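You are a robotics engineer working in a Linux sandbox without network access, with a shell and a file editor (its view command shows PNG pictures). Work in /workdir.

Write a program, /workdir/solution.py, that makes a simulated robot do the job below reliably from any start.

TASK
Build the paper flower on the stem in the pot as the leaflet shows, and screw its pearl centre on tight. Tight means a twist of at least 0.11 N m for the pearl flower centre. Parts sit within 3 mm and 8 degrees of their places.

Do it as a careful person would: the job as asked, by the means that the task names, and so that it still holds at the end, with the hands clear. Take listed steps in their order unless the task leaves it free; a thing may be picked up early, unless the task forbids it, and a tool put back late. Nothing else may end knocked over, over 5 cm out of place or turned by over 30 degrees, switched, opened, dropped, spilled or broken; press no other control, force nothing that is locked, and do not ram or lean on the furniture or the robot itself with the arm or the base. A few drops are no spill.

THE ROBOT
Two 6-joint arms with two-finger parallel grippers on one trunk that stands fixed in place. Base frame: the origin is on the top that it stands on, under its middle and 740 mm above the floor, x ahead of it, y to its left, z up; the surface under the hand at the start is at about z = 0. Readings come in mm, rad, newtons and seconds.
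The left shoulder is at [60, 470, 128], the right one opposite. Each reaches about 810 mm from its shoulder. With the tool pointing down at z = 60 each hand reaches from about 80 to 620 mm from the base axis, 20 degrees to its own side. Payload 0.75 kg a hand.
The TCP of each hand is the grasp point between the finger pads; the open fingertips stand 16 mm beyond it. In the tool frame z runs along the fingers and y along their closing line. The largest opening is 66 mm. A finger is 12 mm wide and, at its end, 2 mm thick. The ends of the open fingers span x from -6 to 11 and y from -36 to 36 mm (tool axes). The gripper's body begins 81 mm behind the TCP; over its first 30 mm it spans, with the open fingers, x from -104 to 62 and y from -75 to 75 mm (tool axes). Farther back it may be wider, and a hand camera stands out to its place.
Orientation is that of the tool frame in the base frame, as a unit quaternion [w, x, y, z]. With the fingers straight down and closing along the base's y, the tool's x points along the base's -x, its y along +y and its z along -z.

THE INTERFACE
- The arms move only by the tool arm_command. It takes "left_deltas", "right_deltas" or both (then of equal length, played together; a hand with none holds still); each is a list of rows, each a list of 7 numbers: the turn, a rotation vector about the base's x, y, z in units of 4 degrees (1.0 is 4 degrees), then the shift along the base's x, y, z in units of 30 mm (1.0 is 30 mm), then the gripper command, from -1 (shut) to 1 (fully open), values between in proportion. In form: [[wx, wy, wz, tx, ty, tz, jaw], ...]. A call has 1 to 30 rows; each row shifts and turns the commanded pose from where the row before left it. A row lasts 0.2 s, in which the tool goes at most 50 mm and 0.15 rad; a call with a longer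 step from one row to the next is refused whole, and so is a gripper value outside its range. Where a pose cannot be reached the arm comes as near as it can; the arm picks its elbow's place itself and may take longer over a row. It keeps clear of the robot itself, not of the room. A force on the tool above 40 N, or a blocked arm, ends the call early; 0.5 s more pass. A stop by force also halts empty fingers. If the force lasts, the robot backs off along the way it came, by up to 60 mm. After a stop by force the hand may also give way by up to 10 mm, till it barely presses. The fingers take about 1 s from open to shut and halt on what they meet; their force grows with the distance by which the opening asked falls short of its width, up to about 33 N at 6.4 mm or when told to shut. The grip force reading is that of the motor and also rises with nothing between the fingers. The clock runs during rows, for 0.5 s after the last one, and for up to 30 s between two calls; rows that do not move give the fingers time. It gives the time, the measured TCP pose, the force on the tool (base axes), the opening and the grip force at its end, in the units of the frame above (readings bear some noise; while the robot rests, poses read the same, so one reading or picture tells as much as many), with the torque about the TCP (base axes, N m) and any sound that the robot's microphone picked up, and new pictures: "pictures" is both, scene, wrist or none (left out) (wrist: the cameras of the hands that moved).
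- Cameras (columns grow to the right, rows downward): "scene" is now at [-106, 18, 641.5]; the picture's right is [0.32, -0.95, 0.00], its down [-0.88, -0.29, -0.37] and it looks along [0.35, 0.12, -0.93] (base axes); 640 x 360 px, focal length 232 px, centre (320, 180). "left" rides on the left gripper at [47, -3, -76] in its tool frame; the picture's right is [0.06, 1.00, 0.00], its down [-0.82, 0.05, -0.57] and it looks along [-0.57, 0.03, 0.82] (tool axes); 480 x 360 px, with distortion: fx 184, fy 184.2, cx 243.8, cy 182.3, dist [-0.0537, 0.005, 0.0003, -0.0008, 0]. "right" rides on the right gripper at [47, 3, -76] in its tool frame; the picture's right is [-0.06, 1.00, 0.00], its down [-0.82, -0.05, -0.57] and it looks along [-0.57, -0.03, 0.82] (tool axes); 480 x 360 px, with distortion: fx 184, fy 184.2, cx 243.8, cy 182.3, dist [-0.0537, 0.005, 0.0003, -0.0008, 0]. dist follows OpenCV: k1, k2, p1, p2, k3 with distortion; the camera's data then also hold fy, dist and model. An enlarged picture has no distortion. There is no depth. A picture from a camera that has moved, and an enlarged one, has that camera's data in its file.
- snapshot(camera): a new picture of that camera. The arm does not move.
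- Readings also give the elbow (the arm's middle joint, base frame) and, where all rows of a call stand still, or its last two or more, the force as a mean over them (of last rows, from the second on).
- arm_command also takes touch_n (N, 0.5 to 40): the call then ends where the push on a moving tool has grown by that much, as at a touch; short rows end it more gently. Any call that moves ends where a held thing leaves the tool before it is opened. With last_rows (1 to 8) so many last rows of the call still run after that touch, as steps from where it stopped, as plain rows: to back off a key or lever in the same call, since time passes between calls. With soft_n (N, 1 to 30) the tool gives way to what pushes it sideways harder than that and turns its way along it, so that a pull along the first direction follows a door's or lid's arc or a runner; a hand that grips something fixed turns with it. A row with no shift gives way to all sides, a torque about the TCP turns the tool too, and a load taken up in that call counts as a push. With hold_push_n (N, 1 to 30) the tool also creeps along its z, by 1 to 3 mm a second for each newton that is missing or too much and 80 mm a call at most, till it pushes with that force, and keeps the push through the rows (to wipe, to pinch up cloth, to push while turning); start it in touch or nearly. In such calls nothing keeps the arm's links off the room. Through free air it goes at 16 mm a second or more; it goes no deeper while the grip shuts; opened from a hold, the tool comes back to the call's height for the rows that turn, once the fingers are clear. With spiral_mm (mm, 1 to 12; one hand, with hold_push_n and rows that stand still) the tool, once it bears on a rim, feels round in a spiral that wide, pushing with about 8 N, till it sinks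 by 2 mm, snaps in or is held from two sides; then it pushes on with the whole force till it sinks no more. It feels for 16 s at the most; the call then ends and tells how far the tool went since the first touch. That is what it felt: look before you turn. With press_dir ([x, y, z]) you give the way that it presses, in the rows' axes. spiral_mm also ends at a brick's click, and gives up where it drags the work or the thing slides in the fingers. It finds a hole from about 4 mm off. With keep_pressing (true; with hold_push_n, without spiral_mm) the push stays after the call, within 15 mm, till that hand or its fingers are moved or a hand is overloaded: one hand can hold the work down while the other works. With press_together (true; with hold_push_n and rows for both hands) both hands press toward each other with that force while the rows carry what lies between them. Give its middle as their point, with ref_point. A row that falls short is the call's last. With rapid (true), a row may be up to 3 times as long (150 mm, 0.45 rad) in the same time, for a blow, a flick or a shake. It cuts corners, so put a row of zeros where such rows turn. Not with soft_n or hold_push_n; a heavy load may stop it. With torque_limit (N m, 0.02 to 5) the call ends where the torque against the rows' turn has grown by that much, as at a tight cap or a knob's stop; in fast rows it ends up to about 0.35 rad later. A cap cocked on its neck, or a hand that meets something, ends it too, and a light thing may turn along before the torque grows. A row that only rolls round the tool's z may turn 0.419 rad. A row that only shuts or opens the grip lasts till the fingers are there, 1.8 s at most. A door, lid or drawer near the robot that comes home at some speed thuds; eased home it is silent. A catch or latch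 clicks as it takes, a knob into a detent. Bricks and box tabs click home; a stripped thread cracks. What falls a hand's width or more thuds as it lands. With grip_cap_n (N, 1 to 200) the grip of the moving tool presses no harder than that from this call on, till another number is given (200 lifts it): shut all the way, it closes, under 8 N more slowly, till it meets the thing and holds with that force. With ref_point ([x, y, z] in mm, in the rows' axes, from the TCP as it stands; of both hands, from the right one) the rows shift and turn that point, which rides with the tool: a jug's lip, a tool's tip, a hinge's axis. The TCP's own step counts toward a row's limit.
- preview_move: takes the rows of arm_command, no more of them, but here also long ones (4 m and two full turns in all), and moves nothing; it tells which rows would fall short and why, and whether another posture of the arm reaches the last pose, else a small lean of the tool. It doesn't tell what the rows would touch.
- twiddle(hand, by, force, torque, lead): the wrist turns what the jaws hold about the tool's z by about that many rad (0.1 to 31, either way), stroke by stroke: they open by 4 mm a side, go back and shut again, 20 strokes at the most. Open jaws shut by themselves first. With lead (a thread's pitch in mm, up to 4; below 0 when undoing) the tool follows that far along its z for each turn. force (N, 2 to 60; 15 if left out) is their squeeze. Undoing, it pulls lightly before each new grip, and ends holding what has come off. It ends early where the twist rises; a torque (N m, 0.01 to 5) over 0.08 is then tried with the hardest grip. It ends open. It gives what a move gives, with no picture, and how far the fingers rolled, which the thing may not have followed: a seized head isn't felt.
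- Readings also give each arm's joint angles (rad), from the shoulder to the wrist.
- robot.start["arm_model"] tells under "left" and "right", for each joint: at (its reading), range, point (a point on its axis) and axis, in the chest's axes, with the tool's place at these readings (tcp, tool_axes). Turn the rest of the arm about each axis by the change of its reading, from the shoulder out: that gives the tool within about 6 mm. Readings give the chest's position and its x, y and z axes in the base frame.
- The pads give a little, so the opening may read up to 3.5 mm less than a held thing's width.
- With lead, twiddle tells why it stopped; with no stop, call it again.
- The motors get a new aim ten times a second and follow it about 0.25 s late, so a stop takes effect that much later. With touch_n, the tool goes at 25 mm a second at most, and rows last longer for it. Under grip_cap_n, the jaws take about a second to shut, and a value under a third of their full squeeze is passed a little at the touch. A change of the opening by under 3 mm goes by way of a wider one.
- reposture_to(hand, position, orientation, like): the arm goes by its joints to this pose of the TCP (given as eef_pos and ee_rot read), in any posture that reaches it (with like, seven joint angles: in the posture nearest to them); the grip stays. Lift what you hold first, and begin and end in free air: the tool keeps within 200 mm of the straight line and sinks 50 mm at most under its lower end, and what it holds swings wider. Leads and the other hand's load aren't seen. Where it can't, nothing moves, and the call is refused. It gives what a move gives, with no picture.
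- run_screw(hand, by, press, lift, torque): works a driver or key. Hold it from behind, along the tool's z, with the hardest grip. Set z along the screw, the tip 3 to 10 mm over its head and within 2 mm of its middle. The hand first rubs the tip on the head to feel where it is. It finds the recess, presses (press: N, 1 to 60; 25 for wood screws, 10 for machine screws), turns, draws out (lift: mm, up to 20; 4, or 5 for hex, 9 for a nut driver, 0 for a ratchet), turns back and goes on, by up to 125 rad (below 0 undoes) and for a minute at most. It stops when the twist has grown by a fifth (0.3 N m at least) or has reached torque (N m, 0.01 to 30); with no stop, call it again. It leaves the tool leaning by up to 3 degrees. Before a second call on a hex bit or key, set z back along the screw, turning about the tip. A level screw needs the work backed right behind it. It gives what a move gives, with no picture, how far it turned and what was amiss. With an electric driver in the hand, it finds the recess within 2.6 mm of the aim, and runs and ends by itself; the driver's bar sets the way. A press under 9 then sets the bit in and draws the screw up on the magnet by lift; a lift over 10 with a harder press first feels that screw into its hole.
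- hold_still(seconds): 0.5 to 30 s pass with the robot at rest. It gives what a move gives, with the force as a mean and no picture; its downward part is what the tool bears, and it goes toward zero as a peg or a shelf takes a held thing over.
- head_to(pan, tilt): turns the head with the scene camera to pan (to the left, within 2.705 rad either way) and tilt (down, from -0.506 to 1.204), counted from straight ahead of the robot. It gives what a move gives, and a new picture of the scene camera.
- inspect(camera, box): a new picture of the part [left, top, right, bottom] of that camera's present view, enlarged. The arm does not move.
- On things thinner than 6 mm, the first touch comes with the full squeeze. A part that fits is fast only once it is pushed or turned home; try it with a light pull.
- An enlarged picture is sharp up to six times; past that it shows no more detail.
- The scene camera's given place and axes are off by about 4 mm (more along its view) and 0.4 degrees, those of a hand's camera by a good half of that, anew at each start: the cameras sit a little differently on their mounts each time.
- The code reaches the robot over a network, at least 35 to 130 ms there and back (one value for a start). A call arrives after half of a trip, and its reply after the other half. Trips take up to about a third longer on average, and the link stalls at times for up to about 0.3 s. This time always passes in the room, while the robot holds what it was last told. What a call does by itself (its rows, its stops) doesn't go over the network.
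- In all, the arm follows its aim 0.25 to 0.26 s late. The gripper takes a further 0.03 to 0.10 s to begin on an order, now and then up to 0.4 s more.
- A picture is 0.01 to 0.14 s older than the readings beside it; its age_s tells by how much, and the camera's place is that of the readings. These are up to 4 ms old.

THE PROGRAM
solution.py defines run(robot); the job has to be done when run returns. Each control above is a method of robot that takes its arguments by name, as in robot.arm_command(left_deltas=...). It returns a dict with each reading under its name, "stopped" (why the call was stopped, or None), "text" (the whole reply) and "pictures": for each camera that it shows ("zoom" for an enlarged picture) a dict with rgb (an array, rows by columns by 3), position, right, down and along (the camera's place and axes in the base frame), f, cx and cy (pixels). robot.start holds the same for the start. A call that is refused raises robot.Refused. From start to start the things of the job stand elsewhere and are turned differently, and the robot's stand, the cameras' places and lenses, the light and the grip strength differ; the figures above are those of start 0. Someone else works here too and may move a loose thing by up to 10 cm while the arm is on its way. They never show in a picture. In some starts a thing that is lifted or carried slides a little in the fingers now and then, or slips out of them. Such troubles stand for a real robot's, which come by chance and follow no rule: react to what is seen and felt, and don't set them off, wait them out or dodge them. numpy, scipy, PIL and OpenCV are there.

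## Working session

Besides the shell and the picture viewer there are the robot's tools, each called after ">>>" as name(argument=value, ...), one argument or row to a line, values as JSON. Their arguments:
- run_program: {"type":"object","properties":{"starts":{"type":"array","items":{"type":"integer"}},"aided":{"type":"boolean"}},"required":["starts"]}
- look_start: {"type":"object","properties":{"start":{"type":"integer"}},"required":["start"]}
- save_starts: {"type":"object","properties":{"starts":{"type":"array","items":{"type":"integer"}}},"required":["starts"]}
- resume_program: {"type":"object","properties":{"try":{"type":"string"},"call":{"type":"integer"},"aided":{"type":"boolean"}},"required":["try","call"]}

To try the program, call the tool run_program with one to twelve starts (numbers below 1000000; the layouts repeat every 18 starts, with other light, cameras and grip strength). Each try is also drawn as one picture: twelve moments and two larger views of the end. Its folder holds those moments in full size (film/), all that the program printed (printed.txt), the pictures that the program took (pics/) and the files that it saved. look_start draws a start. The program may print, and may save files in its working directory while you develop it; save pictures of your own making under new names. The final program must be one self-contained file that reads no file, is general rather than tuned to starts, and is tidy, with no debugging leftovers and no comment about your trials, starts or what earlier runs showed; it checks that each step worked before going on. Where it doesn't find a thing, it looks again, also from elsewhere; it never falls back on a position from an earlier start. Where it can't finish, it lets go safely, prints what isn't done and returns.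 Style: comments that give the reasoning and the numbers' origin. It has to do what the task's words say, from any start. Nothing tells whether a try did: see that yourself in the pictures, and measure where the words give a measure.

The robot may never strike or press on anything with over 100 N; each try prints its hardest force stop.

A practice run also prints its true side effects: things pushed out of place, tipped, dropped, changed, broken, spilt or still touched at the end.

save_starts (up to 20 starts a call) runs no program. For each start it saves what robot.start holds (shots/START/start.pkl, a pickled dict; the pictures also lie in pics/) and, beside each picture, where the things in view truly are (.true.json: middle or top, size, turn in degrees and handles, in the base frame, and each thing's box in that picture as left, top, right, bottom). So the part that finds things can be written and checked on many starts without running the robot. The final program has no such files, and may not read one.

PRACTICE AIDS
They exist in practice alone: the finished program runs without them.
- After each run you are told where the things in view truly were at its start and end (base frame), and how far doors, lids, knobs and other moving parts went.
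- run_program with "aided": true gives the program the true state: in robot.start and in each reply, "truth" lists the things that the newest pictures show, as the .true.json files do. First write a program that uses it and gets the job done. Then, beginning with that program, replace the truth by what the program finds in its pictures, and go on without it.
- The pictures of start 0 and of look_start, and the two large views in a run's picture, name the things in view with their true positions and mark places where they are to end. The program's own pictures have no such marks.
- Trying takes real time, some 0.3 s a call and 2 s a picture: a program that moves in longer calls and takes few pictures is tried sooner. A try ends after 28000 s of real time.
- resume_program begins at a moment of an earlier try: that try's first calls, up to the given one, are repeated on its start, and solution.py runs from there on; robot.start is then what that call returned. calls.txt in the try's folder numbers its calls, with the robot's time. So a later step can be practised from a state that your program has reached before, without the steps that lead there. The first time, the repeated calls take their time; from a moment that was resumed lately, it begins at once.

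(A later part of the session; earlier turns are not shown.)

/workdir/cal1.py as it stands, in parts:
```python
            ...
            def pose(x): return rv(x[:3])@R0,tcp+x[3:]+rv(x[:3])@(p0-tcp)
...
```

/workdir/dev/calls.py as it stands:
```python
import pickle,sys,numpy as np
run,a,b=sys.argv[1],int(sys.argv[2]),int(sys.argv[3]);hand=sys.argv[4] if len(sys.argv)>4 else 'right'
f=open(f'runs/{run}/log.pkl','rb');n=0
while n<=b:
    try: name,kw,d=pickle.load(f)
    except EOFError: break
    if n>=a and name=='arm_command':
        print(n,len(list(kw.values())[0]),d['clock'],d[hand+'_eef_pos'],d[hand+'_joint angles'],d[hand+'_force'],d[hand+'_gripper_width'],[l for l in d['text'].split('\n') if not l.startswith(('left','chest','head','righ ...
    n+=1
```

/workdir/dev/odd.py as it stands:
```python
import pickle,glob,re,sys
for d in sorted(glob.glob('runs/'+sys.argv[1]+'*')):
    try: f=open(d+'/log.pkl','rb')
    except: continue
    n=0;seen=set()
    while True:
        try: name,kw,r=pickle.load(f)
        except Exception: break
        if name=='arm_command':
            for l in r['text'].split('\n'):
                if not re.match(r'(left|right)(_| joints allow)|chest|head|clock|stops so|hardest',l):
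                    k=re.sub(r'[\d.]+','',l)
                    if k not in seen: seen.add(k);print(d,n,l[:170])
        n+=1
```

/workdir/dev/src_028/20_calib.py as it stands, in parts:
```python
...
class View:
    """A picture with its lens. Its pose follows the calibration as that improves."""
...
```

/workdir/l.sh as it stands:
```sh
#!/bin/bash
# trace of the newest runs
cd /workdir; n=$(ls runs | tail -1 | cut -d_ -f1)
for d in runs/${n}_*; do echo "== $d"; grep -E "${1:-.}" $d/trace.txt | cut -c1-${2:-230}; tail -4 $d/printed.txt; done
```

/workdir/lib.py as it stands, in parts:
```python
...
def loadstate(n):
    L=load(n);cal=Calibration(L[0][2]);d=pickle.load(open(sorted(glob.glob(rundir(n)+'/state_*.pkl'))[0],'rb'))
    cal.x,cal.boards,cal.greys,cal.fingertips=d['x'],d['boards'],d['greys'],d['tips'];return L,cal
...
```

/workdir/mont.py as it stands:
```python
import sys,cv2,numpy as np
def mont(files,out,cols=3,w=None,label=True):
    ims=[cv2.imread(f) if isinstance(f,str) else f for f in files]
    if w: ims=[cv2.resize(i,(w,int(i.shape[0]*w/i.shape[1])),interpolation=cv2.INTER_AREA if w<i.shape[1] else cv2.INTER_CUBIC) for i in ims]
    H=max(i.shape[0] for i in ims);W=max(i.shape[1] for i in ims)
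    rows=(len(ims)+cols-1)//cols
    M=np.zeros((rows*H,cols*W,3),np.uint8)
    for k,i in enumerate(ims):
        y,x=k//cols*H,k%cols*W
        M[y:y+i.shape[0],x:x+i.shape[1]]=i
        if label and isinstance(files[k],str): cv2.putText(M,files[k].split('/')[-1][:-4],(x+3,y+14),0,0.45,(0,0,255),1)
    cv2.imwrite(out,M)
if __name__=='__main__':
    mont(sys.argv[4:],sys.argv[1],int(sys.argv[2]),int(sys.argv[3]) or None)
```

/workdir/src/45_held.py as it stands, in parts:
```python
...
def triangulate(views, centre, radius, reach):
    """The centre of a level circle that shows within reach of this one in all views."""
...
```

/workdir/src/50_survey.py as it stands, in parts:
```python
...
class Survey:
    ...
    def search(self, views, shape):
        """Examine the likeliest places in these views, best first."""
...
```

>>> run_program(
  starts=[33,16,29,25,35,20],
  aided=true,
)

```text
start 33: the program ran to its end; ended at 941 s after 770 calls; force stops 0; side effects: none; picture: runs/036_start33/film.png
truly, at the start (base frame, mm): weighted flower pot middle [372.0, -96.0, 99.0], turned 143.0 degrees; green paper leaf pair middle [439.0, -377.0, 18.0], turned -91.0 degrees; green stem sleeve middle [492.0, -35.0, 23.0], turned -134.0 degrees; teal paper calyx middle [237.0, -422.0, 12.0], turned -144.0 degrees; large purple petal ring middle [447.0, 206.0, 21.0], turned 28.0 degrees; pink petal ring middle [200.0, 84.0, 18.0], turned -117.0 degrees; small white petal ring middle [193.0, -260.0, 12.0], turned -112.0 degrees; yellow stamen ring middle [203.0, 209.0, 12.0], turned -70.0 degrees; pearl flower centre middle [131.0, -63.0, 12.0], turned -42.0 degrees; leaf board middle [343.0, -335.0, 3.0], turned -90.0 degrees; petal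 board middle [336.0, 161.0, 3.0], turned -93.0 degrees; flower leaflet middle [625.0, -178.0, 133.0], turned -88.0 degrees; orange t-shirt middle [297.0, 437.0, 40.0], its own corners (two of the hem, then the upper outer ends) [[378.0, 456.0, 11.0], [298.0, 470.0, 6.0], [224.0, 504.0, 6.0], [329.0, 359.0, 11.0]], the middle of its top edge [217.0, 399.0, 16.0], 19% lying open
truly, at the end (base frame, mm): weighted flower pot middle [373.0, -91.0, 99.0], turned 136.0 degrees; green paper leaf pair middle [372.0, -91.0, 82.0], turned 76.0 degrees; green stem sleeve middle [372.0, -91.0, 104.0], turned -14.0 degrees; teal paper calyx middle [370.0, -88.0, 133.0], turned 136.0 degrees; large purple petal ring middle [372.0, -90.0, 154.0], turned -75.0 degrees; pink petal ring middle [372.0, -91.0, 162.0], turned -106.0 degrees; small white petal ring middle [373.0, -89.0, 170.0], turned 76.0 degrees; yellow stamen ring middle [372.0, -91.0, 181.0], turned -169.0 degrees; pearl flower centre middle [373.0, -91.0, 199.0], turned 23.0 degrees; orange t-shirt middle [297.0, 437.0, 40.0], its own corners (two of the hem, then the upper outer ends) [[378.0, 456.0, 11.0], [298.0, 470.0, 6.0], [224.0, 504.0, 6.0], [329.0, 359.0, 11.0]], the middle of its top edge [217.0, 399.0, 16.0], 19% lying open; t-shirt tray middle [383.0, 443.0, 23.0], turned -90.0 degrees; leaf board middle [343.0, -335.0, 3.0], turned -90.0 degrees; blue t-shirt middle [467.0, 449.0, 34.0], its own corners (two of the hem, then the upper outer ends) [[514.0, 472.0, 6.0], [501.0, 412.0, 5.0], [480.0, 370.0, 5.0], [436.0, 479.0, 5.0]], the middle of its top edge [480.0, 393.0, 33.0], 19% lying open; petal board middle [336.0, 161.0, 3.0], turned -93.0 degrees
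Setback: the left arm cannot reach that far.
Done: all eight parts are on the stem, and the pearl is tight.

start 16: the program ran to its end; ended at 880 s after 710 calls; force stops 0; side effects: none; picture: runs/036_start16/film.png
truly, at the start (base frame, mm): weighted flower pot middle [288.0, 5.0, 99.0], turned -90.0 degrees; green paper leaf pair middle [430.0, -79.0, 12.0], turned -127.0 degrees; green stem sleeve middle [265.0, 102.0, 23.0], turned -156.0 degrees; teal paper calyx middle [324.0, -263.0, 12.0], turned 86.0 degrees; large purple petal ring middle [410.0, 345.0, 21.0], turned 90.0 degrees; pink petal ring middle [126.0, 166.0, 12.0], turned 6.0 degrees; small white petal ring middle [135.0, 8.0, 7.0], turned -55.0 degrees; yellow stamen ring middle [406.0, 58.0, 6.0], turned -132.0 degrees; pearl flower centre middle [247.0, -193.0, 18.0], turned 114.0 degrees; leaf board middle [341.0, -243.0, 3.0], turned -100.0 degrees; petal board middle [350.0, 280.0, 3.0], turned -90.0 degrees; flower leaflet middle [633.0, -32.0, 133.0], turned -89.0 degrees; orange t-shirt middle [297.0, 537.0, 40.0], its own corners (two of the hem, then the upper outer ends) [[378.0, 556.0, 11.0], [298.0, 570.0, 6.0], [224.0, 604.0, 6.0], [329.0, 459.0, 11.0]], the middle of its top edge [217.0, 499.0, 16.0], 19% lying open
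truly, at the end (base frame, mm): weighted flower pot middle [287.0, 6.0, 99.0], turned -93.0 degrees; green paper leaf pair middle [288.0, 5.0, 82.0], turned -133.0 degrees; large purple petal ring middle [287.0, 5.0, 154.0], turned 138.0 degrees; pink petal ring middle [287.0, 6.0, 162.0], turned 166.0 degrees; small white petal ring middle [289.0, 7.0, 170.0], turned 45.0 degrees; yellow stamen ring middle [287.0, 6.0, 181.0], turned -149.0 degrees; pearl flower centre middle [287.0, 6.0, 199.0], turned 24.0 degrees; orange t-shirt middle [297.0, 537.0, 40.0], its own corners (two of the hem, then the upper outer ends) [[378.0, 556.0, 11.0], [298.0, 570.0, 6.0], [224.0, 604.0, 6.0], [329.0, 459.0, 11.0]], the middle of its top edge [217.0, 499.0, 16.0], 19% lying open; t-shirt tray middle [383.0, 543.0, 23.0], turned -90.0 degrees; blue t-shirt middle [467.0, 549.0, 34.0], its own corners (two of the hem, then the upper outer ends) [[514.0, 572.0, 6.0], [501.0, 512.0, 5.0], [480.0, 470.0, 5.0], [436.0, 579.0, 5.0]], the middle of its top edge [480.0, 493.0, 33.0], 19% lying open; petal board middle [350.0, 280.0, 3.0], turned -90.0 degrees; leaf board middle [341.0, -243.0, 3.0], turned -100.0 degrees
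Done: all eight parts are on the stem, and the pearl is tight.

start 29: the program ran to its end; ended at 910 s after 709 calls; force stops 0; side effects: none; picture: runs/036_start29/film.png
truly, at the start (base frame, mm): weighted flower pot middle [249.0, -2.0, 99.0], turned 177.0 degrees; green paper leaf pair middle [166.0, -134.0, 17.0], turned -17.0 degrees; green stem sleeve middle [334.0, 295.0, 29.0], turned -116.0 degrees; teal paper calyx middle [34.0, -316.0, 6.0], turned -76.0 degrees; large purple petal ring middle [456.0, 331.0, 21.0], turned 126.0 degrees; pink petal ring middle [195.0, 338.0, 18.0], turned -98.0 degrees; small white petal ring middle [432.0, -1.0, 7.0], turned -55.0 degrees; yellow stamen ring middle [308.0, 371.0, 12.0], turned -165.0 degrees; pearl flower centre middle [91.0, -4.0, 12.0], turned 126.0 degrees; petal board middle [314.0, 274.0, 3.0], turned -91.0 degrees; leaf board middle [291.0, -271.0, 3.0], turned -104.0 degrees; flower leaflet middle [613.0, -18.0, 133.0], turned -90.0 degrees; orange t-shirt middle [297.0, 537.0, 40.0], its own corners (two of the hem, then the upper outer ends) [[378.0, 556.0, 11.0], [298.0, 570.0, 6.0], [224.0, 604.0, 6.0], [329.0, 459.0, 11.0]], the middle of its top edge [217.0, 499.0, 16.0], 19% lying open; t-shirt tray middle [383.0, 543.0, 23.0], turned -90.0 degrees; blue t-shirt middle [467.0, 549.0, 34.0], its own corners (two of the hem, then the upper outer ends) [[514.0, 572.0, 6.0], [501.0, 512.0, 5.0], [480.0, 470.0, 5.0], [436.0, 579.0, 5.0]], the middle of its top edge [480.0, 493.0, 33.0], 19% lying open
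truly, at the end (base frame, mm): weighted flower pot middle [249.0, -2.0, 99.0], turned 176.0 degrees; green paper leaf pair middle [250.0, -2.0, 82.0], turned -51.0 degrees; large purple petal ring middle [250.0, -3.0, 154.0], turned 158.0 degrees; pink petal ring middle [250.0, -2.0, 162.0], turned 8.0 degrees; small white petal ring middle [248.0, -4.0, 170.0], turned -123.0 degrees; yellow stamen ring middle [250.0, -3.0, 181.0], turned 24.0 degrees; pearl flower centre middle [249.0, -2.0, 199.0], turned 61.0 degrees; orange t-shirt middle [297.0, 537.0, 40.0], its own corners (two of the hem, then the upper outer ends) [[378.0, 556.0, 11.0], [298.0, 570.0, 6.0], [224.0, 604.0, 6.0], [329.0, 459.0, 11.0]], the middle of its top edge [217.0, 499.0, 16.0], 19% lying open; t-shirt tray middle [383.0, 543.0, 23.0], turned -90.0 degrees; blue t-shirt middle [467.0, 549.0, 34.0], its own corners (two of the hem, then the upper outer ends) [[514.0, 572.0, 6.0], [501.0, 512.0, 5.0], [480.0, 470.0, 5.0], [436.0, 579.0, 5.0]], the middle of its top edge [480.0, 493.0, 33.0], 19% lying open; leaf board middle [291.0, -271.0, 3.0], turned -104.0 degrees; petal board middle [314.0, 274.0, 3.0], turned -91.0 degrees
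Done: all eight parts are on the stem, and the pearl is tight.

start 25: the program ran to its end; ended at 1013 s after 855 calls; force stops 0; side effects: none; picture: runs/036_start25/film.png
truly, at the start (base frame, mm): weighted flower pot middle [210.0, 20.0, 99.0], turned 74.0 degrees; green paper leaf pair middle [145.0, -142.0, 12.0], turned 2.0 degrees; green stem sleeve middle [408.0, 85.0, 10.0], turned 174.0 degrees; teal paper calyx middle [409.0, -249.0, 12.0], turned 78.0 degrees; large purple petal ring middle [376.0, 330.0, 21.0], turned 87.0 degrees; pink petal ring middle [135.0, 296.0, 12.0], turned 6.0 degrees; small white petal ring middle [415.0, 10.0, 7.0], turned 179.0 degrees; yellow stamen ring middle [326.0, -13.0, 6.0], turned -87.0 degrees; pearl flower centre middle [100.0, -259.0, 12.0], turned -160.0 degrees; petal board middle [313.0, 268.0, 3.0], turned -93.0 degrees; leaf board middle [345.0, -226.0, 3.0], turned -90.0 degrees; flower leaflet middle [619.0, 5.0, 133.0], turned -93.0 degrees; orange t-shirt middle [297.0, 537.0, 40.0], its own corners (two of the hem, then the upper outer ends) [[378.0, 557.0, 11.0], [298.0, 570.0, 6.0], [224.0, 604.0, 6.0], [329.0, 459.0, 11.0]], the middle of its top edge [217.0, 499.0, 16.0], 19% lying open; t-shirt tray middle [383.0, 543.0, 23.0], turned -90.0 degrees
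truly, at the end (base frame, mm): weighted flower pot middle [210.0, 19.0, 99.0], turned 69.0 degrees; green paper leaf pair middle [210.0, 20.0, 82.0], turned -6.0 degrees; green stem sleeve middle [210.0, 19.0, 104.0], turned -106.0 degrees; teal paper calyx middle [214.0, 18.0, 133.0], turned -20.0 degrees; large purple petal ring middle [210.0, 19.0, 154.0], turned -37.0 degrees; pink petal ring middle [210.0, 20.0, 162.0], turned 173.0 degrees; small white petal ring middle [210.0, 16.0, 170.0], turned -80.0 degrees; yellow stamen ring middle [209.0, 20.0, 181.0], turned 140.0 degrees; pearl flower centre middle [210.0, 19.0, 199.0], turned 72.0 degrees; orange t-shirt middle [297.0, 537.0, 40.0], its own corners (two of the hem, then the upper outer ends) [[378.0, 557.0, 11.0], [298.0, 570.0, 6.0], [224.0, 604.0, 6.0], [329.0, 459.0, 11.0]], the middle of its top edge [217.0, 499.0, 16.0], 19% lying open; t-shirt tray middle [383.0, 543.0, 23.0], turned -90.0 degrees; blue t-shirt middle [467.0, 549.0, 34.0], its own corners (two of the hem, then the upper outer ends) [[514.0, 572.0, 6.0], [501.0, 512.0, 5.0], [479.0, 470.0, 5.0], [436.0, 579.0, 5.0]], the middle of its top edge [480.0, 493.0, 33.0], 19% lying open; petal board middle [313.0, 268.0, 3.0], turned -93.0 degrees; leaf board middle [345.0, -226.0, 3.0], turned -90.0 degrees
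Setback: the leaf pair is not where it was.
Setback: the stem's end is not where it was.
Done: all eight parts are on the stem, and the pearl is tight.

start 35: the program ran to its end; ended at 967 s after 779 calls; force stops 0; side effects: none; picture: runs/036_start35/film.png
truly, at the start (base frame, mm): weighted flower pot middle [201.0, -75.0, 99.0], turned -177.0 degrees; green paper leaf pair middle [439.0, -121.0, 14.0], turned 124.0 degrees; green stem sleeve middle [222.0, 52.0, 10.0], turned 176.0 degrees; teal paper calyx middle [267.0, -425.0, 10.0], turned -167.0 degrees; large purple petal ring middle [406.0, 283.0, 21.0], turned 87.0 degrees; pink petal ring middle [202.0, 268.0, 18.0], turned 145.0 degrees; small white petal ring middle [413.0, -352.0, 13.0], turned -150.0 degrees; yellow stamen ring middle [479.0, 14.0, 6.0], turned -106.0 degrees; pearl flower centre middle [52.0, -279.0, 12.0], turned -32.0 degrees; petal board middle [343.0, 222.0, 3.0], turned -93.0 degrees; leaf board middle [343.0, -285.0, 3.0], turned -90.0 degrees; flower leaflet middle [633.0, -53.0, 133.0], turned -89.0 degrees
truly, at the end (base frame, mm): weighted flower pot middle [201.0, -73.0, 99.0], turned 180.0 degrees; green paper leaf pair middle [201.0, -74.0, 82.0], turned 176.0 degrees; large purple petal ring middle [201.0, -72.0, 154.0], turned -93.0 degrees; pink petal ring middle [202.0, -73.0, 162.0], turned -5.0 degrees; small white petal ring middle [203.0, -74.0, 170.0], turned -5.0 degrees; yellow stamen ring middle [201.0, -73.0, 181.0], turned -122.0 degrees; pearl flower centre middle [201.0, -73.0, 199.0], turned 38.0 degrees; orange t-shirt middle [297.0, 487.0, 40.0], its own corners (two of the hem, then the upper outer ends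) [[378.0, 506.0, 11.0], [298.0, 520.0, 6.0], [224.0, 554.0, 6.0], [329.0, 409.0, 11.0]], the middle of its top edge [217.0, 449.0, 16.0], 19% lying open; t-shirt tray middle [383.0, 493.0, 23.0], turned -90.0 degrees; blue t-shirt middle [467.0, 499.0, 34.0], its own corners (two of the hem, then the upper outer ends) [[514.0, 522.0, 6.0], [501.0, 462.0, 5.0], [480.0, 420.0, 5.0], [436.0, 529.0, 5.0]], the middle of its top edge [480.0, 443.0, 33.0], 19% lying open; leaf board middle [343.0, -285.0, 3.0], turned -90.0 degrees; petal board middle [343.0, 222.0, 3.0], turned -93.0 degrees
Done: all eight parts are on the stem, and the pearl is tight.

start 20: the program ran to its end; ended at 1019 s after 848 calls; force stops 0; side effects: none; picture: runs/036_start20/film.png
truly, at the start (base frame, mm): weighted flower pot middle [399.0, 8.0, 99.0], turned 118.0 degrees; green paper leaf pair middle [454.0, -236.0, 18.0], turned 77.0 degrees; green stem sleeve middle [227.0, 21.0, 23.0], turned -33.0 degrees; teal paper calyx middle [105.0, -141.0, 6.0], turned 180.0 degrees; large purple petal ring middle [471.0, 305.0, 21.0], turned -97.0 degrees; pink petal ring middle [271.0, 341.0, 18.0], turned -93.0 degrees; small white petal ring middle [280.0, -340.0, 13.0], turned -137.0 degrees; yellow stamen ring middle [347.0, 208.0, 12.0], turned -1.0 degrees; pearl flower centre middle [169.0, 5.0, 12.0], turned -75.0 degrees; leaf board middle [343.0, -235.0, 3.0], turned -90.0 degrees; petal board middle [348.0, 264.0, 3.0], turned -89.0 degrees; flower leaflet middle [623.0, -73.0, 133.0], turned -92.0 degrees; orange t-shirt middle [297.0, 537.0, 40.0], its own corners (two of the hem, then the upper outer ends) [[378.0, 557.0, 11.0], [298.0, 570.0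, 6.0], [224.0, 604.0, 6.0], [329.0, 459.0, 11.0]], the middle of its top edge [217.0, 499.0, 16.0], 19% lying open
truly, at the end (base frame, mm): weighted flower pot middle [395.0, 8.0, 99.0], turned 113.0 degrees; green paper leaf pair middle [395.0, 8.0, 82.0], turned -149.0 degrees; teal paper calyx middle [398.0, 10.0, 133.0], turned 20.0 degrees; large purple petal ring middle [395.0, 8.0, 154.0], turned 121.0 degrees; pink petal ring middle [395.0, 9.0, 162.0], turned 91.0 degrees; small white petal ring middle [395.0, 11.0, 170.0], turned 103.0 degrees; yellow stamen ring middle [395.0, 9.0, 181.0], turned -53.0 degrees; pearl flower centre middle [395.0, 8.0, 199.0], turned 47.0 degrees; orange t-shirt middle [297.0, 537.0, 40.0], its own corners (two of the hem, then the upper outer ends) [[378.0, 557.0, 11.0], [298.0, 570.0, 6.0], [224.0, 604.0, 6.0], [329.0, 459.0, 11.0]], the middle of its top edge [217.0, 499.0, 16.0], 19% lying open; t-shirt tray middle [383.0, 543.0, 23.0], turned -90.0 degrees; blue t-shirt middle [467.0, 549.0, 34.0], its own corners (two of the hem, then the upper outer ends) [[514.0, 572.0, 6.0], [501.0, 512.0, 5.0], [479.0, 470.0, 5.0], [436.0, 579.0, 5.0]], the middle of its top edge [480.0, 493.0, 33.0], 19% lying open; petal board middle [348.0, 264.0, 3.0], turned -89.0 degrees; leaf board middle [343.0, -235.0, 3.0], turned -90.0 degrees
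Done: all eight parts are on the stem, and the pearl is tight.
```

```bash
cd /workdir; ls runs/036_start33 | grep -v '^o[0-9]' | head -30; ./py dev/odd.py 036; ./l.sh "SETB|wrench|screw_on|misturn|p7" 200
```

```text
calls.txt
film
film.png
log.pkl
pics
printed.txt
solution.py
state_0.pkl
state_1.pkl
state_2.pkl
state_3.pkl
state_4.pkl
state_5.pkl
state_6.pkl
state_7.pkl
state_8.pkl
trace.txt
== runs/036_start16
[194 0s] misturn calyx 0.1
[194 0s] misturn calyx 0.1
[244 0s] misturn purple ring 1.6
[244 0s] misturn purple ring 1.6
[286 0s] misturn pink ring -0.9
[286 0s] misturn pink ring -0.9
[329 0s] misturn white ring -0.9
[329 0s] misturn white ring -0.9
[437 0s] choose_wrench right [ 3.9  0.  20.2] lean -18.0 side 0.0 spin 0.0 back 14
[701 0s] drive_to_stop right p7.0 True tot 2198 lo[-1.2 -0.7 -0.8] hi[0.  0.  0.3] fr 0.009/0.044 w26.2 21r122 21r119 37r117
[704 0s] screw_on weig[287.0, 6.0] z0 y-93 t0; larg z139 y138 t0; pink z151 y166 t0; smal z163 y45 t0; pear[287.0, 6.0] z187 y24 t0
Done: all eight parts are on the stem, and the pearl is tight.
== runs/036_start20
[186 0s] misturn calyx 1.0
[186 0s] misturn calyx 1.0
[234 0s] misturn purple ring 0.1
[234 0s] misturn purple ring 0.1
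[278 0s] misturn pink ring -0.0
[278 0s] misturn pink ring -0.0
[325 0s] misturn white ring 0.3
[325 0s] misturn white ring 0.3
[417 0s] choose_wrench left [ 5.6  0.  20.6] lean -34.0 side 0.0 spin 0.0 back 114
[839 0s] drive_to_stop left p7.0 True tot 2270 lo[-3.9 -0.3 -0.2] hi[0.  0.2 0. ] fr -0.005/0.063 w26.2 8<2>r296 15<4>r294
[842 0s] screw_on weig[395.0, 8.0] z0 y113 t0; larg z139 y121 t0; pink z151 y91 t0; smal z163 y103 t0; pear[395.0, 8.0] z187 y47 t0
Done: all eight parts are on the stem, and the pearl is tight.
== runs/036_start25
[67 0s] SETBACK the leaf pair is not where it was
[248 0s] misturn calyx -0.6
[248 0s] misturn calyx -0.6
[296 0s] misturn purple ring -0.3
[296 0s] misturn purple ring -0.3
[346 0s] misturn pink ring -0.1
[346 0s] misturn pink ring -0.1
[392 0s] misturn white ring -0.3
[392 0s] misturn white ring -0.3
[458 0s] SETBACK the stem's end is not where it was
[497 0s] choose_wrench left [-0.  0. 19.] lean 0.0 side 0.0 spin 0.0 back 246
[638 0s] drive_to_stop left p7.0 False tot 1425 lo[-0.3  0.  -2.1] hi[0.  0.5 0. ] fr 0.040/0.049 w26.2 4 8 2 7 1 4 9
[846 0s] drive_to_stop left p7.0 True tot 2445 lo[-1.1  0.  -2.9] hi[0.  0.9 0. ] fr 0.047/0.025 w26.6 17r10 23r6 22r4 24r3
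[849 0s] screw_on weig[210.0, 19.0] z0 y69 t0; larg z139 y-37 t0; pink z151 y173 t0; smal z163 y-80 t0; pear[210.0, 19.0] z187 y72 t0
Setback: the leaf pair is not where it was.
Setback: the stem's end is not where it was.
Done: all eight parts are on the stem, and the pearl is tight.
== runs/036_start29
[209 0s] misturn calyx -0.3
[209 0s] misturn calyx -0.3
[252 0s] misturn purple ring -0.6
[252 0s] misturn purple ring -0.6
[295 0s] misturn pink ring -0.1
[295 0s] misturn pink ring -0.1
[360 0s] misturn white ring 1.4
[360 0s] misturn white ring 1.4
[450 0s] choose_wrench left [-0.  0. 19.] lean 0.0 side 0.0 spin 0.0 back 236
[700 0s] drive_to_stop left p7.0 True tot 2430 lo[-0.4 -0.2 -0.4] hi[0.1 0.2 0. ] fr 0.056/0.028 w26.1 20r251 29r247 30r245
[703 0s] screw_on weig[249.0, -2.0] z0 y176 t0; larg z139 y158 t0; pink z151 y8 t0; smal z163 y-123 t0; pear[249.0, -2.0] z187 y61 t0
Done: all eight parts are on the stem, and the pearl is tight.
== runs/036_start33
[210 0s] misturn calyx 0.8
[210 0s] misturn calyx 0.8
[263 364s] SETBACK the left arm cannot reach that far
[280 0s] misturn purple ring -0.7
[280 0s] misturn purple ring -0.7
[325 0s] misturn pink ring -0.6
[325 0s] misturn pink ring -0.6
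[368 0s] misturn white ring 0.2
[368 0s] misturn white ring 0.2
[460 0s] choose_wrench right [-0.  0. 19.] lean 0.0 side 0.0 spin 0.0 back 117
[761 0s] drive_to_stop right p7.0 True tot 2501 lo[-0.2 -0.3 -0.9] hi[0. 0. 0.] fr 0.050/0.027 w26.0 24r250 32r247
[764 0s] screw_on weig[373.0, -91.0] z0 y136 t0; larg z139 y-75 t0; pink z151 y-106 t0; smal z163 y76 t0; pear[373.0, -91.0] z187 y23 t0
Setback: the left arm cannot reach that far.
Done: all eight parts are on the stem, and the pearl is tight.
== runs/036_start35
[226 0s] misturn calyx -0.0
[226 0s] misturn calyx -0.0
[278 0s] misturn purple ring 0.4
[278 0s] misturn purple ring 0.4
[322 0s] misturn pink ring 0.3
[322 0s] misturn pink ring 0.3
[367 0s] misturn white ring -1.1
[367 0s] misturn white ring -1.1
[474 0s] choose_wrench right [-0.  0. 19.] lean 0.0 side 0.0 spin 0.0 back 100
[770 0s] drive_to_stop right p7.0 True tot 2510 lo[-0.7 -0.2 -1.5] hi[0. 0. 0.] fr 0.041/0.024 w26.1 18r225 23r221 27r218
[773 0s] screw_on weig[201.0, -73.0] z0 y180 t0; larg z139 y-93 t0; pink z151 y-5 t0; smal z163 y-5 t0; pear[201.0, -73.0] z187 y38 t0
Done: all eight parts are on the stem, and the pearl is tight.
```

```bash
cd /workdir && grep -E "drive_to_stop|turn_back" runs/036_start20/trace.txt | tail -8 | cut -c1-260; echo; grep -B12 -A8 "SETBACK" runs/036_start33/trace.txt | cut -c1-260; echo;  grep -B8 -A3 "SETBACK the stem" runs/036_start25/trace.txt | cut -c1-260; grep " tri " runs/036_*/trace.txt
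```

```text
[760 0s] turn_back weig[398.0, 9.0] z0 y117 t0; larg z139 y126 t0; pink z151 y96 t0; smal z163 y109 t0; pear[398.0, 9.0] z188 y-68 t0
[783 0s] drive_to_stop left p3.0 False tot 2032 lo[-0.3  0.  -1.4] hi[1.3 1.1 0. ] fr -0.005/0.064 w25.8 2 -2 -4 -2 -9 -10 -10 8 1
[787 0s] turn_back weig[398.0, 9.0] z0 y117 t0; larg z139 y126 t0; pink z151 y96 t0; smal z163 y109 t0; pear[398.0, 9.0] z187 y-158 t0
[808 0s] drive_to_stop left p3.0 False tot 2122 lo[-0.4 -0.2 -0.9] hi[0.7 0.7 0. ] fr -0.005/0.063 w26.2 -4 -2 2 -11 1 -2 8 -2 1
[812 0s] turn_back weig[398.0, 9.0] z0 y117 t0; larg z139 y126 t0; pink z151 y96 t0; smal z163 y109 t0; pear[398.0, 9.0] z187 y112 t0
[828 0s] drive_to_stop left p3.0 True tot 2242 lo[ 0.  -0.2 -0.7] hi[1.3 0.8 0. ] fr -0.005/0.063 w26.2 -4 -8 -10 4 10 22r297
[832 0s] turn_back weig[398.0, 9.0] z0 y117 t0; larg z139 y125 t0; pink z151 y95 t0; smal z163 y108 t0; pear[398.0, 9.0] z187 y54 t0
[839 0s] drive_to_stop left p7.0 True tot 2270 lo[-3.9 -0.3 -0.2] hi[0.  0.2 0. ] fr -0.005/0.063 w26.2 8<2>r296 15<4>r294

[236 0s]   rec left Covered q0.85 [367.5 -97.3 231.7] ax[0.7 4.4] tilt 4.4 yaw -68.1 o062
[236 0s] sight_petals [-0.4  1.4 22.2] lean 33.8 side -3.3 spin 161.1
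[238 340s] glide left to [357.9 -84.6 224.7] miss [0.7 1.1 4.5] F[-5.1, 11.1, -6.3]
[240 0s] sight_held q0.89 [-0.7  1.7 23.9] lean 33.3 side -3.3 spin 161.1 o063
[240 0s]   tip [365.1 -93.1   0. ] moved [-0.5  0.7  0. ] hub-tip [ 1.6  0.2 13.8]
[241 342s] settle miss [ -0.7   0.2 212. ]
[243 0s] sight_held q0.66 [ 1.1  0.6 23.1] lean 27.8 side 0.1 spin 161.3 o064
[243 0s]   tip [365.2 -93.2  -0. ] moved [ 0.1 -0.1 -0. ] hub-tip [ 0.5  0.9 21.1]
[251 351s] settle miss [ -0.    0.8 215.8]
[260 360s] feed True -0.0,0.8,18/0 0.5,0.2,12/0 0.7,-0.3,6/0 0.1,-0.7,1/0 0.2,0.4,-0/0 0.3,0.3,-0/1 0.3,-0.2,-1/1 0.3,-0.3,-1/2 -0.0,0.4,-7/2 -0.2,0.9,-11/0
[262 363s] glide left to [357.9 -84.  161.9] miss [ 0.1 -0.6 -0.9] F[5.5, -11.9, 4.0]
[263 364s] set_opening 36.0 -> 35.6 0.0N
[263 364s] SETBACK the left arm cannot reach that far
[268 0s]   rec scene purple ring q0.86 [364.3 -93.3 139.5] ax[0.2 0. ] tilt 0.2 yaw 52.2 o065
[269 0s]   rec scene Thread q0.87 [365.4 -93.6  -0. ] ax[-0. -0.] tilt 0.0 yaw 0.0 o066
[270 0s]   rec scene Covered q0.98 [363.4 -94.2  71. ] ax[ 0. -0.] tilt 0.0 yaw 83.0 o067
[271 0s]   pot_turn 0.0 guess 0.0
[272 0s]   rec scene pink ring q0.95 [191.6  87.2   6.8] ax[ 0.2 -1. ] tilt 1.0 yaw 3.3 o068
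[273 0s]   rec scene white ring q1.00 [ 189.  -257.6    4.3] ax[-13.9   0.8] tilt 14.1 yaw 31.2 o069
[274 0s]   rec scene stamen ring q0.97 [194.4 211.4   6.3] ax[0.4 0.3] tilt 0.5 yaw 19.7 o070
[275 0s]   rec scene pearl q0.70 [122.6 -61.9   2. ] ax[-2.8  1.6] tilt 3.2 yaw 2.3 o071

[449 580s] feed True -0.4,-0.3,-195/0
[449 580s] settle miss [-0.4 -0.3 -0.3]
[449 580s] feed True -0.4,-0.3,-195/0
[449 580s] settle miss [-0.4 -0.3 -0.3]
[450 581s] set_opening 0 -> 26.2 20.8N
[450 581s] grasp [ 3.3 -0.  19.3] lean -10.0 side 0.1 spin -150.0 w26.2
[458 0s]   tri 12.0 q0.00 [208.9  31.6 167.6] o130 o131
[458 0s]   tri 2.8 q0.35 [208.4  30.  181.4] o132 o133
[458 0s] SETBACK the stem's end is not where it was
[462 0s]   rec scene Covered q0.67 [203.6  21.8 138.3] ax[0.3 0. ] tilt 0.3 yaw 28.6 o134
[463 0s]   rec scene Covered q0.50 [203.   23.7  71. ] ax[-0.  0.] tilt 0.0 yaw -0.6 o135
[464 0s]   pot_turn 0.0 guess -0.5
runs/036_start16/trace.txt:[409 0s]   tri 12.0 q0.54 [293.9   2.9 185.5] o111 o112
runs/036_start16/trace.txt:[409 0s]   tri 2.8 q0.94 [293.7   2.7 197.4] o113 o114
runs/036_start20/trace.txt:[389 0s]   tri 12.0 q0.75 [395.4   5.4 187.2] o104 o105
runs/036_start20/trace.txt:[389 0s]   tri 2.8 q0.81 [395.3   5.7 198.9] o106 o107
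runs/036_start25/trace.txt:[458 0s]   tri 12.0 q0.00 [208.9  31.6 167.6] o130 o131
runs/036_start25/trace.txt:[458 0s]   tri 2.8 q0.35 [208.4  30.  181.4] o132 o133
runs/036_start25/trace.txt:[471 0s]   tri 12.0 q0.55 [201.6  22.2 186.5] o136 o137
runs/036_start25/trace.txt:[471 0s]   tri 2.8 q0.78 [202.1  21.5 198.1] o138 o139
runs/036_start29/trace.txt:[421 0s]   tri 12.0 q0.48 [248.9  -1.1 185.7] o112 o113
runs/036_start29/trace.txt:[421 0s]   tri 2.8 q0.97 [248.6  -1.4 198.9] o114 o115
runs/036_start33/trace.txt:[432 0s]   tri 12.0 q0.62 [365.7 -95.6 185.7] o116 o117
runs/036_start33/trace.txt:[432 0s]   tri 2.8 q0.91 [364.8 -95.5 198.1] o118 o119
runs/036_start35/trace.txt:[446 0s]   tri 12.0 q0.76 [199.2 -78.4 187.1] o109 o110
runs/036_start35/trace.txt:[446 0s]   tri 2.8 q0.96 [199.  -78.3 199.4] o111 o112
```

```bash
cd /workdir && ./py mont.py /tmp/m.png 3 480 runs/036_start25/o13{0,1,6}.jpg runs/036_start33/o06{2,3,4}.jpg; ./py dev/calls.py runs/036_start20 812 842 left; sed -n '/STATE 3/,/STATE 4/p' runs/036_start33/trace.txt | head -24 | cut -c1-220
```

```text
[210 0s] STATE 3 call 210
[211 0s]   rec scene purple ring q0.97 [442.4 210.1   3.8] ax[-0.6 -0.4] tilt 0.7 yaw 28.5 o056
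[211 0s] choose_grip purple ring left [-1.1  0.  20.5] lean 38.0 side 0.0 spin 162.0
[213 0s]   rec left purple ring q0.90 [441. 209.   6.] ax[1.9 2.1] tilt 2.8 yaw 28.3 o057
[213 0s]   fit 2 left purple ring q0.92 [441.5 209.4   5.3] ax[-0.3  0.2] tilt 0.4 yaw 28.4 o058
[215 310s] glide left to [433.3 200.9  44.2] miss [-0.8 -0.8  1.1] F[-0.6, -1.1, -1.6]
[216 0s]   rec left purple ring q0.99 [440.9 209.4   6. ] ax[2.1 0.9] tilt 2.2 yaw 25.7 o059
[216 0s]   fit 3 left purple ring q0.94 [441.4 209.6   5.4] ax[-0.1  0.3] tilt 0.3 yaw 28.3 o060
[218 314s] glide left to [433.2 201.1  22.3] miss [-0.3 -1.   3.1] F[-0.3, -0.7, -0.9]
[223 319s] feed False -0.3,-1.1,-184/0 -0.1,-1.2,-184/3 -0.3,-1.1,-184/5 -0.2,-0.7,-184/5 -0.0,-0.3,-184/5 -0.0,0.5,-184/0
[223 319s] settle miss [-0.   0.5  2.8]
[227 322s] feed False -0.0,0.5,-184/3 -0.0,0.5,-184/3 -0.0,0.5,-184/3 -0.0,0.5,-184/5 0.8,0.7,-184/0
[230 326s] settle miss [ 0.4 -0.5  2.4]
[231 327s] set_opening 0 -> 22.7 32.9N
[231 327s] grasp [-2.4  0.  22.5] lean 38.1 side -0.5 spin 162.1 w22.7
[235 0s] sight_held q0.90 [-0.4  1.4 22.2] lean 33.8 side -3.3 spin 162.3 o061
[236 0s]   rec left Covered q0.85 [367.5 -97.3 231.7] ax[0.7 4.4] tilt 4.4 yaw -68.1 o062
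[236 0s] sight_petals [-0.4  1.4 22.2] lean 33.8 side -3.3 spin 161.1
[238 340s] glide left to [357.9 -84.6 224.7] miss [0.7 1.1 4.5] F[-5.1, 11.1, -6.3]
[240 0s] sight_held q0.89 [-0.7  1.7 23.9] lean 33.3 side -3.3 spin 161.1 o063
[240 0s]   tip [365.1 -93.1   0. ] moved [-0.5  0.7  0. ] hub-tip [ 1.6  0.2 13.8]
[241 342s] settle miss [ -0.7   0.2 212. ]
[243 0s] sight_held q0.66 [ 1.1  0.6 23.1] lean 27.8 side 0.1 spin 161.3 o064
[243 0s]   tip [365.2 -93.2  -0. ] moved [ 0.1 -0.1 -0. ] hub-tip [ 0.5  0.9 21.1]Traceback (most recent call last):
  File "/workdir/dev/calls.py", line 3, in <module>
    f=open(f'runs/{run}/log.pkl','rb');n=0
FileNotFoundError: [Errno 2] No such file or directory: 'runs/runs/036_start20/log.pkl'
```

View /tmp/m.png

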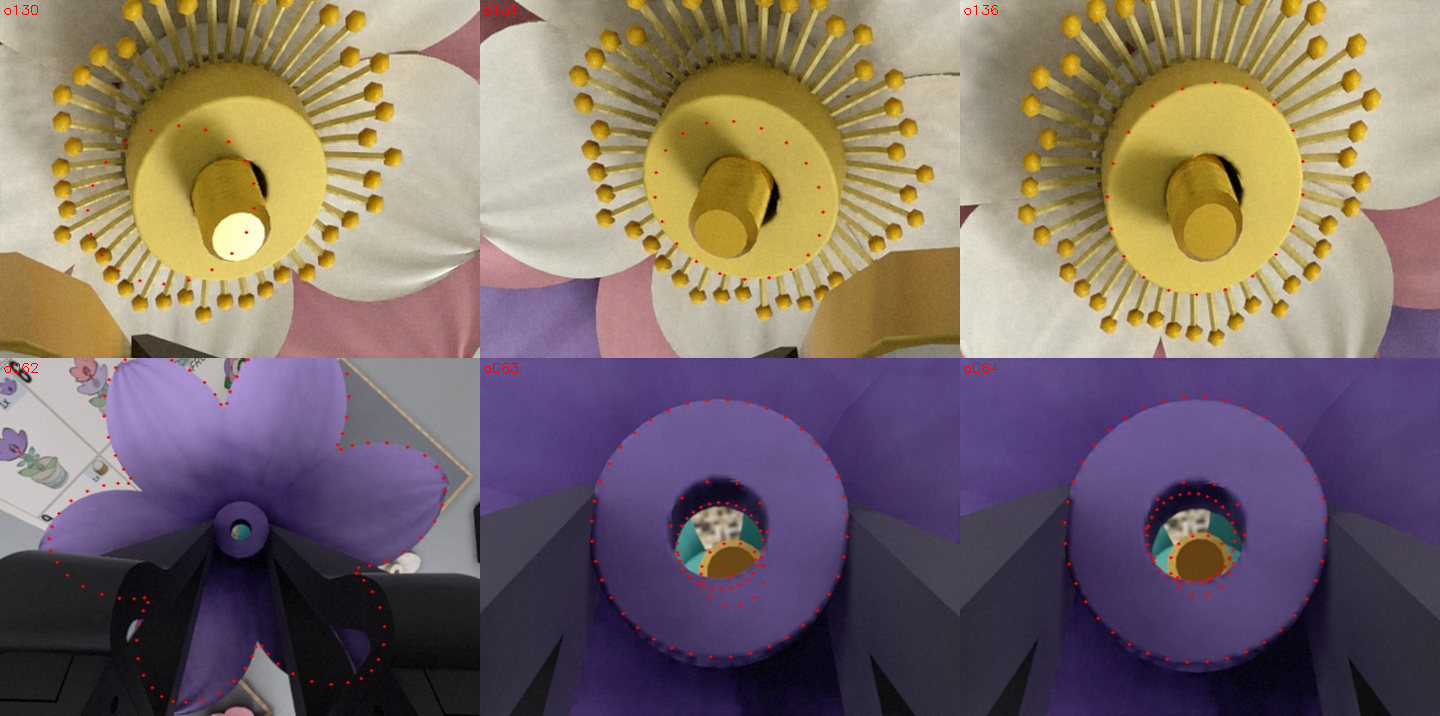

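```bash
cd /workdir && cat dev/hubs.py; cat lib.py; ./py dev/calls.py 036_start20 812 842 left
```

```text
from lib import *
import re
def cases(runs):
  for n in runs:
    L,cal=loadstate(n);part=None
    for l in open(rundir(n)+'/trace.txt'):
        m=re.search(r'choose_grip (?:pick )?(.*?) (left|right)',l)
        if m: part=[p for p in PARTS if p.name==m[1]][0];hand=m[2];k=0
        m=re.search(r'\[(\d+) .*(grasp|sight_held) (q[\d.]+ )?\[(.*)\] lean (\S+) side (\S+) spin (\S+)',l)
        if m and part is not PEARL:
            if m[2]=='grasp': hold=shift(*map(float,m[4].split()))@turn(1,np.pi-float(m[5])*DEG)
            else:
                v=View(L[int(m[1])][2]['pictures']['zoom'],hand,cal);tool=v.pose@inverse(cal.mount(hand));k+=1
                yield n,k,part,v,tool,hold
import pickle,glob,sys,json,time,os
for _f in sorted(glob.glob('/workdir/src/*.py')): exec(compile(open(_f).read(),_f,'exec'))
from mont import mont
np.set_printoptions(precision=2,suppress=True,linewidth=170)
def rundir(n):
    a=str(n).split('.');return glob.glob(f'/workdir/runs/{int(a[0]):03d}_start'+(a[1] if len(a)>1 else '*'))[0]
class Pic(dict):
    def __missing__(s,k):
        if k=='rgb': return cv2.imread(s['file'])[...,::-1].copy()
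        raise KeyError(k)
def load(n):
    d=rundir(n);f=open(d+'/log.pkl','rb');L=[]
    while True:
        try:L.append(pickle.load(f))
        except Exception:break
    for c in('scene','left','right','zoom'):
        fs=sorted(glob.glob(d+f'/pics/*_{c}.png'),key=lambda x:int(os.path.basename(x).split('_')[0]));rs=[(kw,r) for _,kw,r in L if c in r['pictures']]
        if len(fs)!=len(rs): fs=fs[-len(rs):] if len(fs)>len(rs) else [None]*(len(rs)-len(fs))+fs
        for f,(kw,r) in zip(fs,rs): r['pictures'][c]=Pic(r['pictures'][c],file=f,camera=kw.get('camera','scene') if c=='zoom' else c)
    return L
def truth(L):
    T={}
    for x in L:
        for t in x[2].get('truth',[]):T.setdefault(t['name'],t)
    return T
def calib(n,step=1,force=False):
    L=load(n);cal=Calibration(L[0][2]);fn=f'/workdir/dev/cal_{n}.pkl'
    if os.path.exists(fn) and not force: cal.x,cal.boards,cal.covariance=pickle.load(open(fn,'rb'));return cal
    v=View([r for k,_,r in L if k=='head_to'][0]['pictures']['scene'],'scene',cal);cal.find_boards(v);cal.add(v)
    for h in HANDS:
        for r in [r for k,kw,r in L[1:] if h in r['pictures']][::step]: cal.add(View(r['pictures'][h],h,cal))
    pickle.dump((cal.x,cal.boards,cal.covariance),open(fn,'wb'));return cal
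def views(L,cal,kind='zoom'): return [View(r['pictures'][kind],r['pictures'][kind]['camera'],cal) for k,kw,r in L if kind in r['pictures']]
def bgr(v,g=1): return (255*(np.clip(v.rgb if hasattr(v,'rgb') else v,0,255)/255)**g)[...,::-1].astype(np.uint8).copy()
def dots(im,px,col=(0,0,255),r=1,k=1):
    for p in np.reshape(px,(-1,2)): cv2.circle(im,tuple(int(x) for x in np.round(((p+.5)*k-.5)*16)),int(r*16),col,-1,cv2.LINE_AA,4)
    return im
def filepic(f): return Pic(json.load(open(f[:-4]+'.json')),file=f)
def loadrun(n):
    L=load(n);cal=Calibration(L[0][2]);cal.x,cal.boards,cal.covariance,index=pickle.load(open(rundir(n)+'/cal.pkl','rb'))[:4]
    for cam in ('scene','left','right'):
        for v in views(L,cal,cam)[:10]:
            px=v.project(apply(np.array(cal.board_poses()),np.r_[circle(60,0,40),circle(110,0,80)]));c=sample(blur(v.rgb,1.5),px[v.inside(px,3)]);c=c[c.max(1)>0.5*np.percentile(v.rgb,70)]
            cal.greys[cam]+=list(c/c.mean(1,keepdims=True))
    return L,cal,index
NAMES=dict(zip(['green paper leaf pair','green stem sleeve','teal paper calyx','large purple petal ring','pink petal ring','small white petal ring','yellow stamen ring','pearl flower centre'],PARTS))
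def show(v,p,pose,g=.8,col=(0,0,255),im=None):
    return dots(bgr(v,g) if im is None else im,v.project(apply(pose,np.concatenate([l.points for l in p.lines(apply(inverse(pose),v.eye))]))),col,r=1.2)
def loadstate(n):
    L=load(n);cal=Calibration(L[0][2]);d=pickle.load(open(sorted(glob.glob(rundir(n)+'/state_*.pkl'))[0],'rb'))
    cal.x,cal.boards,cal.greys,cal.fingertips=d['x'],d['boards'],d['greys'],d['tips'];return L,cal
def hs(h): return f"{h[:3,3]} lean {np.arctan2(h[0,2],-h[2,2])/DEG:.1f} side {h[1,2]/DEG:.1f} spin {np.arctan2(h[1,0],h[1,1])/DEG:.1f}"
def resumed(n,base):
    L=load(n);d=pickle.load(open(sorted(glob.glob(rundir(base)+'/state_*.pkl'))[-1],'rb'));cal=Calibration(d['start'])
    cal.x,cal.boards,cal.greys,cal.fingertips=d['x'],d['boards'],d['greys'],d['tips'];return L,cal
def zooms(L,cal,cam=None):
    return [(View(r['pictures']['zoom'],kw['camera'],cal),{t['name'].split()[0]:t for t in r.get('truth',[])},r['pictures']['zoom']['file']) for k,kw,r in L if k=='inspect' and cam in(None,kw['camera'])]
813 2 990.5 [390.7, 9.0, 206.9] [1.131, 0.639, 0.0, 0.796, -0.541, 1.517, 1.3] [3.2, -7.1, 2.2] 39.1 []
814 2 991.8 [390.4, 9.0, 206.7] [1.131, 0.637, 0.0, 0.796, -0.539, 1.517, 1.299] [1.7, -5.5, 1.5] 25.8 []
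815 2 992.8 [390.4, 8.9, 206.7] [1.131, 0.639, 0.0, 0.796, -0.539, 1.517, 1.299] [-3.5, 4.6, 3.3] 25.8 []
817 3 994.0 [390.5, 10.3, 206.5] [1.114, 0.543, 0.0, 0.958, -0.501, 1.365, 1.166] [7.5, -18.2, 7.7] 25.8 []
819 3 995.4 [390.7, 11.8, 206.7] [1.091, 0.466, 0.0, 1.087, -0.452, 1.223, 1.014] [6.2, -15.9, 6.2] 25.8 []
821 3 996.7 [391.0, 13.7, 206.6] [1.059, 0.407, 0.0, 1.182, -0.375, 1.107, 0.824] [7.4, -16.0, 6.1] 25.8 []
823 3 998.0 [391.8, 14.6, 206.6] [1.025, 0.372, 0.0, 1.236, -0.278, 1.028, 0.614] [7.0, -12.9, 4.9] 25.8 []
825 3 999.3 [392.5, 15.9, 206.7] [0.983, 0.344, 0.0, 1.281, -0.15, 0.958, 0.365] [6.7, -11.6, 5.4] 25.8 []
827 3 1000.6 [393.9, 16.5, 206.7] [0.937, 0.335, 0.0, 1.293, -0.005, 0.939, 0.105] [7.6, -10.9, 4.8] 26.2 []
829 2 1001.9 [394.4, 18.1, 205.5] [0.934, 0.335, 0.0, 1.297, -0.002, 0.939, 0.089] [6.9, -10.4, 2.3] 39.1 []
830 8 1004.1 [391.8, 13.5, 205.8] [1.065, 0.405, 0.0, 1.196, -0.396, 1.091, 0.853] [-5.4, 12.4, -4.2] 39.1 []
831 2 1005.1 [392.0, 13.8, 207.2] [1.065, 0.405, 0.0, 1.19, -0.398, 1.096, 0.853] [1.6, -2.1, 1.5] 39.1 []
833 2 1006.5 [391.5, 13.2, 207.0] [1.065, 0.405, 0.0, 1.19, -0.398, 1.096, 0.855] [2.8, -3.6, 0.0] 26.2 []
834 2 1007.5 [391.5, 13.2, 206.9] [1.066, 0.405, 0.0, 1.192, -0.398, 1.094, 0.855] [2.3, -2.7, 11.1] 26.2 []
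836 3 1008.7 [390.0, 14.1, 207.2] [1.054, 0.384, 0.0, 1.222, -0.36, 1.059, 0.782] [7.7, -16.1, 7.9] 26.2 []
838 3 1010.0 [388.5, 14.2, 207.1] [1.042, 0.365, 0.0, 1.251, -0.319, 1.021, 0.698] [7.4, -15.9, 7.0] 26.2 []
840 2 1011.2 [388.4, 14.3, 207.2] [1.042, 0.365, 0.0, 1.251, -0.319, 1.021, 0.696] [1.2, -1.0, -4.7] 26.2 []
841 2 1012.3 [388.3, 14.4, 207.2] [1.042, 0.365, 0.0, 1.251, -0.319, 1.023, 0.695] [-0.3, -0.2, -2.1] 39.1 []
```

```bash
cd /workdir && cat > dev/tri.py <<'E'
from lib import *
import re
C=[]
for d in sorted(glob.glob('runs/03[356]_*')):
    n=d[5:8]+'.'+d.split('start')[1]
    T=[l for l in open(d+'/trace.txt') if ' tri 12' in l]
    if not T: continue
    L,cal=loadstate(n)
    good=np.array(list(map(float,re.search(r'q\S+ \[(.*?)\]',T[-1])[1].split())))
    for l in T:
        k=int(l[1:].split()[0]);c=np.array(list(map(float,re.search(r'q\S+ \[(.*?)\]',l)[1].split())))
        if 'q0.00' in l: c=good
        C.append((n,[View(L[j][2]['pictures']['zoom'],L[j][1]['camera'],cal) for j in (k-3,k)],c))
pickle.dump([(n,c) for n,v,c in C],open('/tmp/c.pkl','wb'))
for n,vs,c in C:
    print(n,c,end=' ')
    for r in (11.3,11.5,11.7,12):
        s=triangulate(vs,c*[1,1,0]+[1,1,188],r,8);print(f'| {r} q{s.quality:.2f} {s.pose[:3,3]-c}',end=' ')
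    print()
E
./py dev/tri.py
```

```text
033.8 [374.   -6.1 186.5] | 11.3 q0.56 [0.26 0.44 0.07] | 11.5 q0.71 [ 0.01 -0.2   0.81] | 11.7 q0.84 [-0.1  -0.02  0.37] | 12 q0.73 [-0.13  0.06 -0.03] 
035.29 [249.9   1.  186.9] | 11.3 q0.74 [ 0.1  -0.08  0.53] | 11.5 q0.82 [-0.02  0.01 -0.01] | 11.7 q0.90 [ 0.01 -0.05 -0.02] | 12 q0.69 [-0.03  0.02 -0.1 ] 
035.30 [268.5   6.4 186.6] | 11.3 q0.56 [-0.13  0.52 -1.93] | 11.5 q0.72 [-0.05 -0.23  1.12] | 11.7 q0.80 [-0.07  0.03  0.39] | 12 q0.77 [-0.14 -0.1   0.28] 
035.31 [241.2   2.9 186.7] | 11.3 q0.52 [-0.36 -0.55  1.39] | 11.5 q0.75 [-0.08 -0.25  1.09] | 11.7 q0.83 [0.03 0.13 0.04] | 12 q0.69 [-0.02  0.04 -0.02] 
036.16 [293.9   2.9 185.5] | 11.3 q0.53 [-0.81  0.07  0.19] | 11.5 q0.69 [-0.08 -0.29  0.84] | 11.7 q0.84 [-0.32 -0.2   0.73] | 12 q0.78 [-0.19  0.    0.02] 
036.20 [395.4   5.4 187.2] | 11.3 q0.67 [ 0.13 -0.03  0.51] | 11.5 q0.69 [ 0.44 -0.51 -0.31] | 11.7 q0.79 [ 0.08 -0.08 -0.02] | 12 q0.61 [-0.11  0.05  0.18] 
036.25 [201.6  22.2 186.5] | 11.3 q0.52 [-0.21  0.28 -2.51] | 11.5 q0.70 [-0.12 -0.44  0.83] | 11.7 q0.81 [-0.15 -0.33  0.48] | 12 q0.70 [-0.21 -0.31  0.07] 
036.25 [201.6  22.2 186.5] | 11.3 q0.00 [-1.69 -2.66  2.36] | 11.5 q0.57 [ 0.17 -0.36 -0.38] | 11.7 q0.66 [-0.   -0.26 -0.05] | 12 q0.66 [ 0.01 -0.08 -0.31] 
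036.29 [248.9  -1.1 185.7] | 11.3 q0.57 [-0.57 -0.53 -0.41] | 11.5 q0.67 [-0.29 -0.71  1.2 ] | 11.7 q0.79 [-0.29 -0.27  1.25] | 12 q0.70 [-0.26 -0.33  0.78] 
036.33 [365.7 -95.6 185.7] | 11.3 q0.00 [-0.05 -0.94 -1.44] | 11.5 q0.67 [-0.56 -0.57  1.94] | 11.7 q0.74 [-0.39 -0.38  1.15] | 12 q0.69 [-0.15 -0.1   0.39] 
036.35 [199.2 -78.4 187.1] | 11.3 q0.51 [-0.67  0.2  -0.2 ] | 11.5 q0.71 [-0.04 -0.2   1.09] | 11.7 q0.83 [-0.15 -0.    0.67] | 12 q0.73 [-0.07  0.03  0.1 ] 
```

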